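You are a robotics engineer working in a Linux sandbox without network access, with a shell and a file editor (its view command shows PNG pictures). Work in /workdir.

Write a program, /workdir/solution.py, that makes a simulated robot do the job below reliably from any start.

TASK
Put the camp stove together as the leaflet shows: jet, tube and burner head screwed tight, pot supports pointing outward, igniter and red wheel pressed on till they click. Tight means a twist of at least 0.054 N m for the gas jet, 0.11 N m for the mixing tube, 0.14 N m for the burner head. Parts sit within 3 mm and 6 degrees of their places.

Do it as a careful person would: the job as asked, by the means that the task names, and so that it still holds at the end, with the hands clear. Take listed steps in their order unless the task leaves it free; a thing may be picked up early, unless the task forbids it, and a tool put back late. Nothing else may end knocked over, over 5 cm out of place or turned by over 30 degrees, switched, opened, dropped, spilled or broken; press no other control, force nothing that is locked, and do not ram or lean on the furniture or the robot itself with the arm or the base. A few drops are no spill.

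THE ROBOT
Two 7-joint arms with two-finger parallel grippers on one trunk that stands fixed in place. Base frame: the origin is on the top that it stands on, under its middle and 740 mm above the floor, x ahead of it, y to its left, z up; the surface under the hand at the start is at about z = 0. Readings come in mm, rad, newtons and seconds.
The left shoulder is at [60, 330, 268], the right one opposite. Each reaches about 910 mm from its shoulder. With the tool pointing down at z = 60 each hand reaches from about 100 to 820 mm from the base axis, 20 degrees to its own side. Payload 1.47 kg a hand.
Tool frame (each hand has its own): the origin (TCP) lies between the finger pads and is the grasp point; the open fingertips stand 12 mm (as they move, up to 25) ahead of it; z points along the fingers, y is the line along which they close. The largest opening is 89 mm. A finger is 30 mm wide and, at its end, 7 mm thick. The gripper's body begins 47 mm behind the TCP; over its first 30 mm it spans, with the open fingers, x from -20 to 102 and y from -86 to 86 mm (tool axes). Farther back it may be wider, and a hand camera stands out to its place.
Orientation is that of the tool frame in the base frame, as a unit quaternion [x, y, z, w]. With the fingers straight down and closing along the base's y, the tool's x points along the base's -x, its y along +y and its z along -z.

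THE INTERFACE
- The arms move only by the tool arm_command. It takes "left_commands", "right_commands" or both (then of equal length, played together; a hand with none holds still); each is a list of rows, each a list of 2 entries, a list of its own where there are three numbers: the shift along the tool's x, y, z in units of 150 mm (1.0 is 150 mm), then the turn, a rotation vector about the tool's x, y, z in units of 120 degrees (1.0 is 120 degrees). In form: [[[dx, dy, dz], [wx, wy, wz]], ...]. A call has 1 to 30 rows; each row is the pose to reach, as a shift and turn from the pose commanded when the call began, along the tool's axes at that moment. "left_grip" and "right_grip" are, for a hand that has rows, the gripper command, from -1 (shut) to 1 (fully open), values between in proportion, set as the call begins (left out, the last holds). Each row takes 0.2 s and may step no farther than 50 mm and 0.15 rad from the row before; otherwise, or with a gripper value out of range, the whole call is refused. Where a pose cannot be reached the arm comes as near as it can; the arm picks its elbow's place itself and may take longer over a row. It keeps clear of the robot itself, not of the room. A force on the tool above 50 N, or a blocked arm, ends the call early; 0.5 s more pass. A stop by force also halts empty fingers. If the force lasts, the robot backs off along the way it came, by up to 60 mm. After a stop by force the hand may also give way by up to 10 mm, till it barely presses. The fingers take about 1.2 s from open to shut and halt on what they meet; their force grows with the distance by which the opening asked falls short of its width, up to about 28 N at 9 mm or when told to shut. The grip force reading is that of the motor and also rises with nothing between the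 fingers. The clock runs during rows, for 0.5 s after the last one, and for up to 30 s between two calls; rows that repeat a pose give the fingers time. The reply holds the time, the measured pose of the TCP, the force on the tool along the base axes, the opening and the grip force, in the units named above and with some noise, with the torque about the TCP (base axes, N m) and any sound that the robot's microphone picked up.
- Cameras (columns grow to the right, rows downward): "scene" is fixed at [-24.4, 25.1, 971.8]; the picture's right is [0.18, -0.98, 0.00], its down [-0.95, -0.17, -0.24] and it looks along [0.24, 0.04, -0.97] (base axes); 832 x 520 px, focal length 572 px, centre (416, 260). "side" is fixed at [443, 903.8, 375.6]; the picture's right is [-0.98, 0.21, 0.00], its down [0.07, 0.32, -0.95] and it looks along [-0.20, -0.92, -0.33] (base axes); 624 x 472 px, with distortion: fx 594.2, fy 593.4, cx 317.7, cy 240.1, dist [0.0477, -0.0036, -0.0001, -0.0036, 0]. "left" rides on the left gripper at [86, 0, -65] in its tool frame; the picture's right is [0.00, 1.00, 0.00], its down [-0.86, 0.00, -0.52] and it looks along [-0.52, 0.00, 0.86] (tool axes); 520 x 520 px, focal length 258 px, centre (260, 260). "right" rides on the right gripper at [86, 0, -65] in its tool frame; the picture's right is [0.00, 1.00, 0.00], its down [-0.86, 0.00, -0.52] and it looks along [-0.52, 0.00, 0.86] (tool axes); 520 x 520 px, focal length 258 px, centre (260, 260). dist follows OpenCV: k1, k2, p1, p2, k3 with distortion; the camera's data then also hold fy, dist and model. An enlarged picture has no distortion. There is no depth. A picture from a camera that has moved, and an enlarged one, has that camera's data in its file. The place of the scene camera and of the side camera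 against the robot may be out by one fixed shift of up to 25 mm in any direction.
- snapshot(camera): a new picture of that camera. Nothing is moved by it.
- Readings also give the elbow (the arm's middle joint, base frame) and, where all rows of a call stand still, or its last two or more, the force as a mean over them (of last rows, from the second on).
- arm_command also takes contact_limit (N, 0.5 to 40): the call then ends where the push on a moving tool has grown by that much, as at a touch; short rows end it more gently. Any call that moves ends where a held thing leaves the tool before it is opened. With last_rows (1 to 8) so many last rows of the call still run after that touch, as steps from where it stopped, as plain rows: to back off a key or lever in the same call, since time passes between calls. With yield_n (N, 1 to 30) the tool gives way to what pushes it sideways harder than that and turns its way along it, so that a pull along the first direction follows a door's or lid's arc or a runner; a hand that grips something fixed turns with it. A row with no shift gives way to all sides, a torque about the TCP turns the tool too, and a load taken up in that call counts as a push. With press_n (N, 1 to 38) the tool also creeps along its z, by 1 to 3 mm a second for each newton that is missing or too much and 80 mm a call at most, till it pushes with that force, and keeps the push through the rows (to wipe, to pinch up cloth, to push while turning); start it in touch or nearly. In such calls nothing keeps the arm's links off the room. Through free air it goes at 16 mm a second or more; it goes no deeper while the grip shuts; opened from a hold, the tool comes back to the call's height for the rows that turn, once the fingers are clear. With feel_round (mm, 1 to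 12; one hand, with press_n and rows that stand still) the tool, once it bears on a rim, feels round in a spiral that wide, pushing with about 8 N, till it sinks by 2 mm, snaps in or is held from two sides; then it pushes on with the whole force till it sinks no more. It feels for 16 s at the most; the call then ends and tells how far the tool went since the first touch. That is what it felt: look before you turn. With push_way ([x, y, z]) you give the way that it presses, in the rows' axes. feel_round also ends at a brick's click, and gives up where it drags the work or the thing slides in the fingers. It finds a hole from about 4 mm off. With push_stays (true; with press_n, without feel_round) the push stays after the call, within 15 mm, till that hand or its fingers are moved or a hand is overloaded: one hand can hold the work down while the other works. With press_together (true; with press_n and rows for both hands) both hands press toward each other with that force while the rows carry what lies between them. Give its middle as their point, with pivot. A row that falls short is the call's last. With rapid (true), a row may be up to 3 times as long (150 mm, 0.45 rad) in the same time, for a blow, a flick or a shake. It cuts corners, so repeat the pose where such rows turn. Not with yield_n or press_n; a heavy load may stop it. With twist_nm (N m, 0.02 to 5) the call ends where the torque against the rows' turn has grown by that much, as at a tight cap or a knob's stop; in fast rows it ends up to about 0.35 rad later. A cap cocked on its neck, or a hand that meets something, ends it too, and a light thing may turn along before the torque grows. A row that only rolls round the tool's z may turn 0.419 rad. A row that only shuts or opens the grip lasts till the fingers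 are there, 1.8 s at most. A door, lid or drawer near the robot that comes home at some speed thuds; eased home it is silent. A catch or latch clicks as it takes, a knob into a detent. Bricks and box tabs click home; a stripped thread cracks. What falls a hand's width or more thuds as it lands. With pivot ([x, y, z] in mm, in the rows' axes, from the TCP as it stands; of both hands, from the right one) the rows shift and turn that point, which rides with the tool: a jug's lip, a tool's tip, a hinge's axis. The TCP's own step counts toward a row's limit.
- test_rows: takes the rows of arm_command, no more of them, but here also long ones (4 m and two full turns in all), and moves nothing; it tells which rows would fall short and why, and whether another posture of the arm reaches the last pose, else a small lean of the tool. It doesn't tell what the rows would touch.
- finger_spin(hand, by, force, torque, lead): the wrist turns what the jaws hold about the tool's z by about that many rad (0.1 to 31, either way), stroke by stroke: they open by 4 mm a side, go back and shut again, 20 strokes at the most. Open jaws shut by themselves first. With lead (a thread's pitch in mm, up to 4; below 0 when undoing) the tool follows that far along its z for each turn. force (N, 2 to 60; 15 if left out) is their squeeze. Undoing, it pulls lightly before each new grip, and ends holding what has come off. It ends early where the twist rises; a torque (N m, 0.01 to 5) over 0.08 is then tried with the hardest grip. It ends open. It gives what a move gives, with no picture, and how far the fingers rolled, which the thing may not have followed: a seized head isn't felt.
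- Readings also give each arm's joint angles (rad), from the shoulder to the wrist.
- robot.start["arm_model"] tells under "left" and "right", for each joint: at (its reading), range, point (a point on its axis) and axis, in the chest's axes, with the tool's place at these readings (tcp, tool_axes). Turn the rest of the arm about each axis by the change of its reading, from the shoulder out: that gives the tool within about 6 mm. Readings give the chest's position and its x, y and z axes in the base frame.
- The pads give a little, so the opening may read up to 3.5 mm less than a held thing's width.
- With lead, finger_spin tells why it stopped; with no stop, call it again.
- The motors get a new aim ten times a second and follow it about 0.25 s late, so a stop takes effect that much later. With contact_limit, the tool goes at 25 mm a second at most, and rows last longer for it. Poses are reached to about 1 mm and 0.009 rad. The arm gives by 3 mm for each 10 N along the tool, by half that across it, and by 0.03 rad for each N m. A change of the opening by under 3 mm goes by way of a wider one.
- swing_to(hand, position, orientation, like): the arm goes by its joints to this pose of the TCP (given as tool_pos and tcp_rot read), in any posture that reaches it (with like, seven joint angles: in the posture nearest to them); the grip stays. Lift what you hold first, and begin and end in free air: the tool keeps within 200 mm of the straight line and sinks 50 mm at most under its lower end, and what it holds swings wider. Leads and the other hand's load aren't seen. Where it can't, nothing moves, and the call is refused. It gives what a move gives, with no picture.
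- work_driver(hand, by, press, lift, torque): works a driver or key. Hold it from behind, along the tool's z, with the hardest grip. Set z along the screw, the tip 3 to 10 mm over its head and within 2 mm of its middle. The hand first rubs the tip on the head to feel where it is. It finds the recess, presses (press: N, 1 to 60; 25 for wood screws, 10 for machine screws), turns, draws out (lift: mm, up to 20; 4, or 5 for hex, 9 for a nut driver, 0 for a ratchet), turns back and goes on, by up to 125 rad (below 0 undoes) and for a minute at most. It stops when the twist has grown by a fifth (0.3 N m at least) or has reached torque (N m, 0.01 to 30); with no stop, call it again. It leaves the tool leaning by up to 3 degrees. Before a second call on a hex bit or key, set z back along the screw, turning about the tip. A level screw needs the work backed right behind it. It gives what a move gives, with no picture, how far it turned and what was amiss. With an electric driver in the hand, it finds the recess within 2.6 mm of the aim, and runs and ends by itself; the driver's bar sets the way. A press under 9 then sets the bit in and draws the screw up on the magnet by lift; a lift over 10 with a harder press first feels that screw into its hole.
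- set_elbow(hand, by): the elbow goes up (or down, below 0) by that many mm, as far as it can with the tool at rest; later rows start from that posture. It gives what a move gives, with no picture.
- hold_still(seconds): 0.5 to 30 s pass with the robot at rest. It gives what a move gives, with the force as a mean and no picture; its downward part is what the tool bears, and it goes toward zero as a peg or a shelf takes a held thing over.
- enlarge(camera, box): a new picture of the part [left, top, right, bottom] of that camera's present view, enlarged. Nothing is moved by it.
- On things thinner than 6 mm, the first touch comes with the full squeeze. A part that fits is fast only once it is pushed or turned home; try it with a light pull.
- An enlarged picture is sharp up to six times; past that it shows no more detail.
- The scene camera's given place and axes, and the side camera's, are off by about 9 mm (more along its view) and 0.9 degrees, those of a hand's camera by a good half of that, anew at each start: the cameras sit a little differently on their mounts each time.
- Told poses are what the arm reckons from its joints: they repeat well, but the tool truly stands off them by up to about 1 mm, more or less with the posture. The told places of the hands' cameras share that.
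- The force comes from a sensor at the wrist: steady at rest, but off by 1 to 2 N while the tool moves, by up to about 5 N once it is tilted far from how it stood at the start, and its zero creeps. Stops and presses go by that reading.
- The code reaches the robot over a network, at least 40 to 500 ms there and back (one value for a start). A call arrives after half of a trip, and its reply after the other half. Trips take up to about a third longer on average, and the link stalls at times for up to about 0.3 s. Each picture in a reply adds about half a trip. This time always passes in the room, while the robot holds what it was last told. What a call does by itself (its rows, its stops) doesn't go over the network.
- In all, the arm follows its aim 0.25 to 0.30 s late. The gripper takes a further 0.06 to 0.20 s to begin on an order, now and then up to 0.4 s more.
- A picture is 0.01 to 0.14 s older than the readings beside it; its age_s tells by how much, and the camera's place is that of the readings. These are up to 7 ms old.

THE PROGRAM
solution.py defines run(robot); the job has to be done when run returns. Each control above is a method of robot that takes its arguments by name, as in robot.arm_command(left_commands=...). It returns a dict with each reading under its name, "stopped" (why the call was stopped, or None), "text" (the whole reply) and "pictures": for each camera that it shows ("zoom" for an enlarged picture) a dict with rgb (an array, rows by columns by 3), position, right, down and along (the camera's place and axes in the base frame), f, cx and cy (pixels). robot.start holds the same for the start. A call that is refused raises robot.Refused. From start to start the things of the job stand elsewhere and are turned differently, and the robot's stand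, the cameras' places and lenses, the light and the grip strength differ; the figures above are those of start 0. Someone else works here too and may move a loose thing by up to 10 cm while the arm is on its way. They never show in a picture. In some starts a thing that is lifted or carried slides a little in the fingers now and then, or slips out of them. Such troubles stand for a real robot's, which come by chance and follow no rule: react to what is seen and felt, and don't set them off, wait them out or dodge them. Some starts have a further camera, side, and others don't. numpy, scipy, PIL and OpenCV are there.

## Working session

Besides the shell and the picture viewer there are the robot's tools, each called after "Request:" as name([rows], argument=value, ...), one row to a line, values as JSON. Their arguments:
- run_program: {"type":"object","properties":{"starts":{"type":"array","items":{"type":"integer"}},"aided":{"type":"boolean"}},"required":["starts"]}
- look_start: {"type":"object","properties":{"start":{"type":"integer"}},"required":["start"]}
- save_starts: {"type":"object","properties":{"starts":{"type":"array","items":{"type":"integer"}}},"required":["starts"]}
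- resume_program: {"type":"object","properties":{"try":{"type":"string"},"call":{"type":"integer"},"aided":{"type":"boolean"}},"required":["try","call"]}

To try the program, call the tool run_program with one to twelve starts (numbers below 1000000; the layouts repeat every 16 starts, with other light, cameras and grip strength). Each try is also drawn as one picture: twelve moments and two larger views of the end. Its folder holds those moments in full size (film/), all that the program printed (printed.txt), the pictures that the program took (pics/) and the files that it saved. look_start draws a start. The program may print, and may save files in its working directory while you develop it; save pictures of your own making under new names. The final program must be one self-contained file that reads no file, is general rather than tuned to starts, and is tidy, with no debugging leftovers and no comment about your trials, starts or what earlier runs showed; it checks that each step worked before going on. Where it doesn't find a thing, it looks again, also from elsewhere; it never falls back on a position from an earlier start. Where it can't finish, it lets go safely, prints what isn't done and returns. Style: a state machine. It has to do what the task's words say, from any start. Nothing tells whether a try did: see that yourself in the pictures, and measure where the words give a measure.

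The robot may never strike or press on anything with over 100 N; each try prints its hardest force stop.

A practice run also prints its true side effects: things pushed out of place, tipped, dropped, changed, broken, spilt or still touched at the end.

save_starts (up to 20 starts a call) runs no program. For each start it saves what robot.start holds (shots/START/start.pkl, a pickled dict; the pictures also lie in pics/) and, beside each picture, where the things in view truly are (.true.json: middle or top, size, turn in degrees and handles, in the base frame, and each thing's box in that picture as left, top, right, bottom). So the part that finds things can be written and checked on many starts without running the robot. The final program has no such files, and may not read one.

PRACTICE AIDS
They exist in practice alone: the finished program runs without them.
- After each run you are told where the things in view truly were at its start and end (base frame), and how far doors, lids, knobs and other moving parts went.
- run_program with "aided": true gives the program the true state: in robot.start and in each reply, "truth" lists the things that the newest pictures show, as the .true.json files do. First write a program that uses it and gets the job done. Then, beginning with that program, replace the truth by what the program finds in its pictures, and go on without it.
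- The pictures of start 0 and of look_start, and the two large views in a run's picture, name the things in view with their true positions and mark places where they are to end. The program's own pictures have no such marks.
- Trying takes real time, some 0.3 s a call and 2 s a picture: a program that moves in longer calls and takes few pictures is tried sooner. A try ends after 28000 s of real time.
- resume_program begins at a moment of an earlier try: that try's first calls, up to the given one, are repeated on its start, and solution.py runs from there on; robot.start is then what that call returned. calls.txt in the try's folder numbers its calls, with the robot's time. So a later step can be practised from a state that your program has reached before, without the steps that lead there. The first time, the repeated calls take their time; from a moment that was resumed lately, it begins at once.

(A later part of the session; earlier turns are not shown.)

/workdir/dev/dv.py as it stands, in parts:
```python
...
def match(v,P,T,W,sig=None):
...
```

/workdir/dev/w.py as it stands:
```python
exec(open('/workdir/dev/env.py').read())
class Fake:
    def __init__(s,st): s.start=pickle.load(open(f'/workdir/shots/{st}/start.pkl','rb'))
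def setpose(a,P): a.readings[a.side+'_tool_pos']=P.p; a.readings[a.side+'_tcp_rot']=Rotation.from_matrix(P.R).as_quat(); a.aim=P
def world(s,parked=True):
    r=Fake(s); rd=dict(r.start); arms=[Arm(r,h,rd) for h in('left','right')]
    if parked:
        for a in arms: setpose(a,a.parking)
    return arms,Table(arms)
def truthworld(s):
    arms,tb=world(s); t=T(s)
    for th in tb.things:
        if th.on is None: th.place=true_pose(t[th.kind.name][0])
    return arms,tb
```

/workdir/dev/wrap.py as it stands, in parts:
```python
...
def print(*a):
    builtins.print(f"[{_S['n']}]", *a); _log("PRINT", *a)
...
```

View /tmp/m.png

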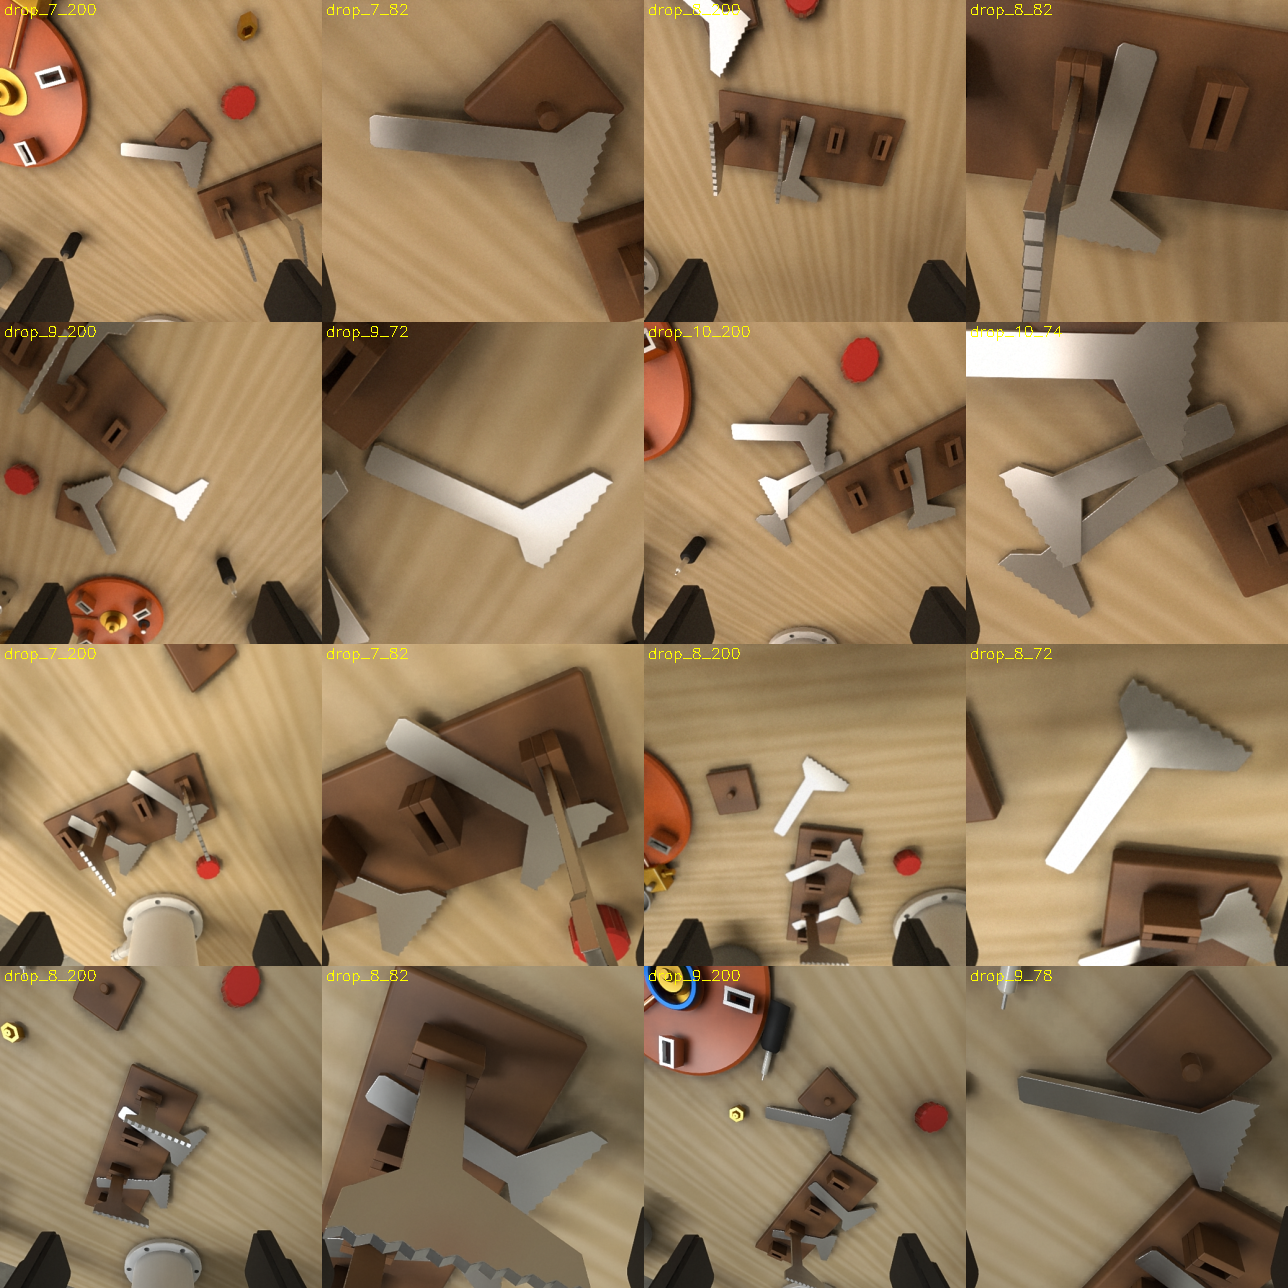

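```bash
cd /workdir; for f in $(grep -l -E "pick .* r=(19[0-9]|20[0-9]) roll=[-0-9]* lean=0" runs/0{19,23,24,25}_*/log.txt); do echo $f; grep -A9 -E "pick .* r=(19[0-9]|20[0-9]) roll=[-0-9]* lean=0" $f | grep -v cpu | cut -c1-170 | tail -12; done | head -70; grep -h "fell short" runs/0{19,23,24,25}_*/printed.txt | sed 's/\[[0-9]*\]//' | sort | uniq -c; grep -l "fell short" runs/0{19,23,24,25}_*/printed.txt
```

```text
runs/023_start1001/log.txt
  36 t=63 l arm_c comma=3 p=[264.2 305.1 199.9] yaw=-30 tilt=0.2 F=[ 0.   0.1 -0.3] Tz=-0.010 w=88.8 j7=-21 j3=-3  
  37 t=65 l arm_c comma=4 grip=-0.37 p=[263.9 305.1  63.2] yaw=-30 tilt=0.1 F=[ 0.   0.  -0.3] Tz=-0.020 w=28.1 j7=-21 j3=-4  
  38 t=66 l arm_c comma=1 p=[264.  305.1  63.1] yaw=-30 tilt=0.1 F=[ 0.   0.1 -0.2] Tz=0.000 w=28.1 j7=-21 j3=-4  
   [39] fit gas jet q=0.94 p=[264.3 305.    0. ] yaw=60.0 tilt=0.0 moved=[ 0.4 -0.1  0. ] ERR=[ 0.3  0.  -0. ]
   pick gas jet left cost=18.9 p=[264.3 305.   28.1] r=206 roll=-23 lean=0
== GRASP gas jet effort=4
  40 t=68 l arm_c comma=1 p=[264.5 305.1  47.1] yaw=-30 tilt=0.3 F=[-0.1 -0.1 -0.2] Tz=0.000 w=28.1 j7=-18 j3=-8  
  41 t=69 l arm_c comma=2 conta=8 p=[264.4 305.4  27.6] yaw=-30 tilt=0.2 F=[ 0.   0.  -0.2] Tz=0.000 w=28.1 j7=-8 j3=-24  
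  42 t=70 l arm_c comma=1 grip=-1.0 p=[264.3 305.5  28.1] yaw=-30 tilt=0.1 F=[-0.2  0.2  0.1] Tz=-0.010 w=13.9 j7=-9 j3=-24  
  43 t=72 l arm_c comma=6 p=[264.2 305.1  57.9] yaw=-30 tilt=0.1 F=[ 0.1  0.2 -0.5] Tz=-0.010 w=13.9 j7=-9 j3=-22  
  44 t=74 l arm_c comma=1 p=[264.2 305.1  57.8] yaw=-30 tilt=0.1 F=[ 0.2  0.  -0.4] Tz=-0.010 w=13.9 j7=-9 j3=-22  
   [45] fit gas jet q=0.99 p=[264.4 305.   29.9] yaw=60.3 tilt=0.1 moved=[-0.   0.   0.1] ERR=[ 0.3 -0.  -0.1]
runs/023_start1003/log.txt
   pick burner head left cost=16.4 p=[241.  265.1  38.5] r=192 roll=-25 lean=0
== GRASP burner head effort=4
  224 t=403 l arm_c comma=2 p=[240.9 265.1  61.5] yaw=-45 tilt=0.2 F=[0.6 0.6 0. ] Tz=0.010 w=54.0 j7=14 j3=-62  
  225 t=405 l arm_c comma=3 conta=8 p=[240.9 265.4  38.6] yaw=-45 tilt=0.2 F=[0.4 0.5 0.2] Tz=0.020 w=54.0 j7=16 j3=-70  
  226 t=407 l arm_c comma=1 grip=-1.0 p=[240.9 265.3  38.7] yaw=-45 tilt=0.2 F=[0.4 0.4 0.3] Tz=0.010 w=40.0 j7=16 j3=-69  
  227 t=409 l arm_c comma=6 p=[240.5 264.7  68.4] yaw=-45 tilt=0.2 F=[ 0.4  0.3 -0.7] Tz=0.010 w=40.0 j7=13 j3=-60  
  228 t=411 l arm_c comma=1 p=[240.5 264.8  68.3] yaw=-45 tilt=0.2 F=[ 0.5  0.3 -0.7] Tz=0.010 w=40.0 j7=13 j3=-60  
   [229] fit burner head q=0.80 p=[240.5 264.8  29.1] yaw=-0.1 tilt=0.1 moved=[-0.1  0.3 -0.6] ERR=[ 0.5 -0.2 -0.4]
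runs/024_start101/log.txt
  242 t=403 l arm_c comma=1 p=[239.8 397.7  56.8] yaw=-0 tilt=0.2 F=[ 0.2  0.3 -0.5] Tz=-0.020 w=72.0 j7=6 j3=-44  
   [243] fit wind guard q=0.10 p=[238.  394.9   0. ] yaw=0.0 tilt=0.0 moved=[-1.9 -2.5  0. ] ERR=[ 57.  -32.1  -0.3]
== APPROACH wind guard effort=4
   pick wind guard left cost=9.1 p=[239.9 397.3  23.9] r=192 roll=-6 lean=0
  244 t=405 l arm_c comma=4 grip=1.0 p=[239.8 396.5 200. ] yaw=15 tilt=0.3 F=[ 0.7  0.8 -0.7] Tz=-0.010 w=88.8 j7=19 j3=-24  
  245 t=406 l arm_c comma=1 p=[240.2 396.8 199.6] yaw=15 tilt=0.1 F=[ 0.6  0.8 -0.4] Tz=-0.010 w=88.8 j7=19 j3=-24  
   [246] seen: wind guard [181.2 426.5] ERR=[ 0.2 -0.5 -0.3]; igniter [235.4 281.3] ERR=[0.4 0.3 2.5] | missing: []
== AIM wind guard effort=5
   pick wind guard left cost=14.0 p=[179.1 425.9  25.7] r=153 roll=-24 lean=10
  247 t=409 l swing  p=[185.6 427.8 179.8] yaw=15 tilt=10.1 F=[ 0.5  1.3 -0.2] Tz=0.030 w=88.8 j7=-17 j3=-0  
  248 t=410 l arm_c comma=3 grip=0.61 p=[185.1 426.8  62.3] yaw=15 tilt=10.3 F=[ 0.2  0.5 -0.2] Tz=0.000 w=72.0 j7=-16 j3=-1  
  249 t=412 l arm_c comma=1 p=[185.3 427.3  62. ] yaw=15 tilt=9.9 F=[ 0.2  0.7 -0.4] Tz=0.020 w=72.0 j7=-16 j3=-1  
runs/024_start112/log.txt
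   pick valve wheel left cost=15.4 p=[253.  266.2  27.8] r=203 roll=-102 lean=0
  644 t=1094 l arm_c comma=5 grip=-0.02 p=[252.6 266.4  64.4] yaw=-120 tilt=0.1 F=[ 1.1 -0.1  0.1] Tz=-0.010 w=43.3 j7=-105 j3=5  
  645 t=1096 l arm_c comma=1 p=[252.6 266.4  64.4] yaw=-120 tilt=0.2 F=[ 1.  -0.1 -0.1] Tz=0.000 w=43.3 j7=-105 j3=5  
   [646] fit valve wheel q=0.70 p=[252.6 266.9   0. ] yaw=0.0 tilt=0.0 moved=[-0.5  0.8  0. ] ERR=[-0.4 -0.1 -0.2]
   pick valve wheel left cost=14.8 p=[252.6 266.9  27.8] r=203 roll=-102 lean=0
== GRASP valve wheel effort=4
  647 t=1099 l arm_c comma=1 p=[252.2 266.7  48.5] yaw=-120 tilt=0.2 F=[0.5 0.  0.1] Tz=0.000 w=43.3 j7=-60 j3=-68  
  648 t=1101 l arm_c comma=3 conta=8 p=[252.2 267.1  27.6] yaw=-120 tilt=0.1 F=[ 0.8 -0.1  0.3] Tz=0.000 w=43.3 j7=-58 j3=-75  
  649 t=1103 l arm_c comma=1 grip=-1.0 p=[252.2 267.2  27.6] yaw=-120 tilt=0.1 F=[ 0.7 -0.1  0.3] Tz=-0.010 w=29.6 j7=-58 j3=-75  
  650 t=1105 l arm_c comma=5 p=[252.2 267.2  57.5] yaw=-120 tilt=0.1 F=[ 1.  -0.2  0. ] Tz=-0.010 w=29.6 j7=-61 j3=-65  
  651 t=1106 l arm_c comma=1 p=[252.2 267.2  57.4] yaw=-120 tilt=0.1 F=[ 1.   0.  -0.1] Tz=-0.010 w=29.6 j7=-61 j3=-65  
   [652] fit valve wheel q=0.68 p=[252.  266.8  29.7] yaw=-0.0 tilt=0.3 moved=[-0.2 -0.3 -0.2] ERR=[-0.  -0.1 -0.5]
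      1  aim: the arm fell short
     11  lower: the arm fell short
runs/025_start114/printed.txt
```

```bash
cd /workdir; sed -n 1,220p src/a_geo.py | grep -n "def \|^class \|^import\|^from"; python3 dev/t_drop.py 11 2>&1 | cut -c1-260
```

```text
5:import math
6:from contextlib import suppress
7:from dataclasses import dataclass
8:from enum import Enum, auto
9:from functools import cached_property
10:from itertools import product
12:import cv2
13:import numpy as np
14:from scipy.optimize import least_squares
15:from scipy.spatial.transform import Rotation
23:def unit(v):
28:def wrap(angle):
32:def heading(angle):
36:def bearing(v):
40:def span(v):
45:def angle_between(a, b):
49:def turn_about(axis, a, b):
54:def ticks(a, b, gap):
58:class Pose:
59:    def __init__(self, p=(0, 0, 0), R=None):
64:    def flat(x, y, z=0.0, yaw=0.0):
68:    def step(v):
72:    def turn(x=0.0, y=0.0, z=0.0):
75:    def __matmul__(self, other):
78:    def __call__(self, points):
81:    def inverse(self):
84:    def moved(self, shift):
87:    def at_height(self, z):
90:    def vector(self):
94:    def yaw(self):
98:    def axis(self):
102:class Lathe:
105:    def __init__(self, profile, at=(0, 0), smooth=()):
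110:    def surface(self, gap):
115:    def edges(self, eye, gap):
137:    def hides(self, points, eye):
158:class Block:
161:    def __init__(self, bottom, top, pose=None, lines=None):
173:    def surface(self, gap):
179:    def edges(self, eye, gap):
187:    def hides(self, points, eye):
196:def rectangle(x0, x1, y0, y1, z):
200:def hexagon(r, z):
204:def ring_of(corners):
208:def box(x0, x1, y0, y1, z0, z1, pose=None, lines=None):
212:def plate(polygon, thickness, lines=None):
216:def surface_of(solids, gap):
Traceback (most recent call last):
  File "/workdir/dev/t_drop.py", line 6, in <module>
    for r in json.load(open(f'runs/022_start{s}/drops.json')):
                       ~~~~^^^^^^^^^^^^^^^^^^^^^^^^^^^^^^^^^
FileNotFoundError: [Errno 2] No such file or directory: 'runs/022_start11/drops.json'
```

```bash
cd /workdir; python3 - <<'EOF'
import re,glob,collections,math
for f in sorted(glob.glob('/workdir/runs/0[12][9345]_*/log.txt')):
    prev=None; out=[]
    for l in open(f):
        m=re.match(r'\s+(\d+) t=\d+ ([lr]) .*p=\[\s*(\S+)\s+(\S+)\s+(\S+?)\s*\].*tilt=(\S+).*j7=(\S+) j3=(\S+)',l)
        if not m: continue
        n,s,x,y,z,t,j7,j3=m.groups(); x,y,z,j3,t=map(float,(x,y,z,j3,t))
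        sy=330 if s=='l' else -330
        if abs(j3)>20 and t<35:
            cur=(s,int(n),round(math.hypot(x-60,y-sy)),round(math.degrees(math.atan2(y-sy,x-60))),round(z),round(t),j7,j3)
            if prev is None or int(n)-prev>8: out.append(cur)
            elif abs(j3)>abs(out[-1][-1]): out[-1]=cur
            prev=int(n)
    if out: print(f.split('/')[-2],*out[:7])
EOF
```

```text
019_start100 ('l', 13, 278, -56, 140, 0, '-85', -42.0) ('l', 53, 274, -60, 61, 31, '80', -49.0) ('l', 116, 278, -61, 63, 0, '-142', -40.0) ('l', 236, 278, -61, 103, 0, '-135', -47.0)
019_start101 ('l', 13, 310, -42, 140, 0, '-90', -41.0) ('l', 107, 298, -40, 58, 0, '-148', -36.0) ('l', 217, 299, -40, 62, 0, '-148', -36.0) ('l', 336, 299, -40, 102, 0, '-140', -43.0)
019_start102 ('l', 16, 659, -62, 179, 0, '-97', 39.0) ('r', 27, 323, 13, 140, 0, '94', 36.0) ('r', 60, 323, 13, 58, 0, '154', 32.0)
019_start103 ('l', 13, 300, -51, 140, 0, '-87', -44.0) ('l', 41, 187, -32, 29, 10, '-148', -22.0) ('l', 63, 293, -47, 57, 0, '-148', -35.0)
019_start104 ('r', 57, 480, 57, 57, 0, '145', -38.0) ('l', 133, 364, -44, 64, 24, '92', -43.0) ('l', 273, 368, -44, 101, 0, '157', 25.0) ('r', 580, 466, 68, 150, 0, '-148', 22.0) ('r', 596, 464, 68, 180, 0, '-150', 21.0)
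019_start105 ('l', 13, 230, -47, 140, 0, '-78', -44.0) ('r', 27, 517, 70, 140, 0, '105', -24.0) ('l', 61, 244, -45, 58, 0, '-140', -36.0) ('l', 124, 244, -45, 62, 0, '-132', -49.0) ('l', 252, 242, -45, 103, 0, '-128', -50.0) ('l', 307, 212, -56, 89, 30, '-60', 29.0)
019_start109 ('l', 16, 621, -56, 179, 0, '-96', 40.0) ('l', 29, 634, -53, 180, 0, '-96', 39.0) ('r', 71, 406, 21, 58, 0, '157', -21.0)
019_start110 ('l', 13, 276, -12, 140, 0, '-84', -43.0)
019_start112 ('l', 13, 295, -53, 140, 0, '-89', -40.0) ('l', 63, 285, -55, 57, 0, '-143', -42.0) ('l', 124, 284, -55, 62, 0, '-141', -45.0) ('l', 265, 283, -55, 103, 0, '-133', -49.0) ('r', 307, 185, 73, 44, 24, '133', 28.0) ('r', 360, 415, 78, 123, 24, '98', 25.0) ('l', 489, 265, -44, 149, 0, '13', -22.0)
019_start113 ('l', 19, 638, -13, 303, 5, '103', -26.0) ('l', 41, 655, -12, 324, 3, '108', -21.0)
019_start114 ('l', 13, 234, -66, 140, 0, '-78', -43.0) ('l', 40, 399, -84, 180, 31, '69', -29.0) ('l', 70, 235, -66, 58, 0, '-138', -39.0) ('l', 128, 235, -66, 62, 0, '-131', -50.0) ('l', 273, 236, -66, 103, 0, '-127', -50.0)
019_start115 ('l', 77, 369, -52, 54, 0, '-43', 21.0) ('l', 132, 369, -52, 59, 0, '31', 24.0) ('l', 187, 160, -104, 27, 17, '155', 23.0) ('l', 253, 369, -52, 100, 0, '155', 28.0) ('r', 478, 393, 72, 78, 24, '-53', 26.0)
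023_start1000 ('l', 13, 361, -43, 140, 0, '-105', -23.0) ('r', 59, 480, 57, 57, 0, '146', -37.0) ('l', 278, 368, -45, 100, 0, '157', 27.0)
023_start1001 ('l', 13, 245, -46, 140, 0, '-80', -43.0) ('r', 27, 517, 70, 140, 0, '105', -25.0) ('l', 41, 206, -7, 28, 0, '-8', -24.0) ('l', 73, 244, -45, 57, 0, '-134', -47.0) ('l', 129, 244, -45, 62, 0, '-132', -49.0) ('l', 250, 246, -45, 102, 0, '-129', -49.0)
023_start1002 ('l', 13, 339, -70, 140, 0, '-99', -30.0) ('r', 27, 361, 69, 140, 0, '102', 29.0) ('r', 76, 360, 70, 54, 0, '36', 27.0) ('l', 96, 154, -11, 45, 10, '31', -42.0) ('l', 166, 347, -69, 59, 0, '156', 39.0) ('l', 283, 347, -69, 100, 0, '152', 34.0) ('r', 403, 313, 75, 150, 0, '81', 21.0)
023_start1003 ('l', 13, 277, -49, 140, 0, '-85', -42.0) ('l', 76, 303, -48, 54, 0, '130', 34.0) ('l', 100, 153, 30, 45, 10, '3', -43.0) ('l', 121, 301, -48, 62, 0, '-149', -34.0) ('l', 225, 192, -20, 39, 0, '16', -70.0) ('l', 253, 302, -48, 103, 0, '-142', -41.0)
023_start1004 ('l', 13, 330, -52, 140, 0, '-97', -33.0) ('r', 71, 441, 64, 56, 0, '-132', 29.0) ('r', 127, 442, 64, 58, 0, '-149', 37.0) ('l', 232, 325, -54, 103, 0, '-149', -34.0)
023_start1005 ('l', 16, 610, -53, 178, 0, '-97', 38.0)
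024_start101 ('l', 13, 310, -42, 140, 0, '-89', -42.0) ('r', 27, 522, 64, 140, 0, '104', -24.0) ('r', 61, 523, 64, 57, 0, '141', -39.0) ('l', 176, 300, -40, 60, 0, '-149', -35.0) ('l', 252, 154, 39, 26, 10, '10', -50.0) ('l', 299, 300, -40, 103, 0, '-140', -43.0)
024_start102 ('l', 13, 660, -62, 140, 0, '-96', 38.0) ('r', 27, 323, 13, 140, 0, '94', 36.0) ('r', 62, 323, 13, 57, 0, '156', 22.0) ('r', 117, 324, 13, 62, 0, '153', 28.0) ('r', 199, 149, 75, 25, 10, '31', -57.0) ('r', 246, 325, 13, 104, 0, '144', 43.0)
024_start103 ('l', 13, 300, -51, 139, 0, '-87', -44.0) ('l', 41, 190, -32, 30, 10, '-45', -42.0) ('l', 61, 291, -47, 57, 0, '-149', -32.0) ('l', 118, 293, -47, 62, 0, '-147', -36.0) ('l', 270, 295, -47, 103, 0, '-138', -44.0)
024_start109 ('l', 13, 621, -56, 140, 0, '-95', 39.0) ('r', 59, 405, 21, 56, 0, '157', -22.0) ('r', 157, 122, 81, 30, 17, '30', -52.0) ('r', 191, 124, 0, 27, 17, '24', -47.0)
024_start110 ('l', 13, 276, -12, 140, 0, '-84', -42.0) ('r', 27, 650, 63, 140, 0, '95', -40.0) ('r', 58, 650, 63, 57, 0, '140', -42.0) ('r', 111, 650, 63, 62, 0, '143', -38.0) ('l', 238, 305, -15, 103, 0, '-139', -45.0)
024_start112 ('l', 13, 296, -53, 140, 0, '-89', -40.0) ('l', 76, 284, -55, 53, 0, '125', 36.0) ('l', 96, 195, 14, 45, 0, '-78', -43.0) ('l', 120, 284, -55, 62, 0, '-145', -37.0) ('l', 359, 331, 23, 32, 32, '123', -88.0) ('l', 411, 281, -55, 100, 0, '-134', -49.0) ('l', 648, 202, -18, 28, 0, '-58', -75.0)
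024_start113 ('l', 13, 293, -61, 140, 0, '-89', -40.0) ('r', 83, 409, 70, 54, 0, '-135', 27.0) ('l', 139, 311, -63, 59, 0, '151', 33.0) ('l', 251, 310, -63, 103, 0, '-144', -38.0) ('r', 463, 152, 79, 29, 10, '44', -56.0)
024_start114 ('l', 13, 234, -66, 140, 0, '-79', -43.0)
025_start103 ('l', 13, 301, -51, 140, 0, '-87', -44.0) ('l', 41, 189, -32, 29, 10, '-47', -35.0) ('l', 64, 293, -47, 57, 0, '-149', -32.0) ('l', 125, 292, -47, 62, 0, '-147', -37.0) ('l', 245, 293, -47, 103, 0, '-138', -45.0)
025_start114 ('l', 13, 234, -66, 140, 0, '-79', -43.0) ('r', 82, 456, 78, 55, 0, '-129', 30.0) ('l', 129, 235, -66, 62, 0, '-134', -46.0) ('l', 252, 261, -32, 39, 0, '54', 22.0) ('l', 272, 234, -66, 102, 0, '-127', -50.0) ('l', 377, 194, -58, 78, 0, '-58', 25.0) ('l', 394, 195, -57, 76, 0, '-73', 24.0)
```

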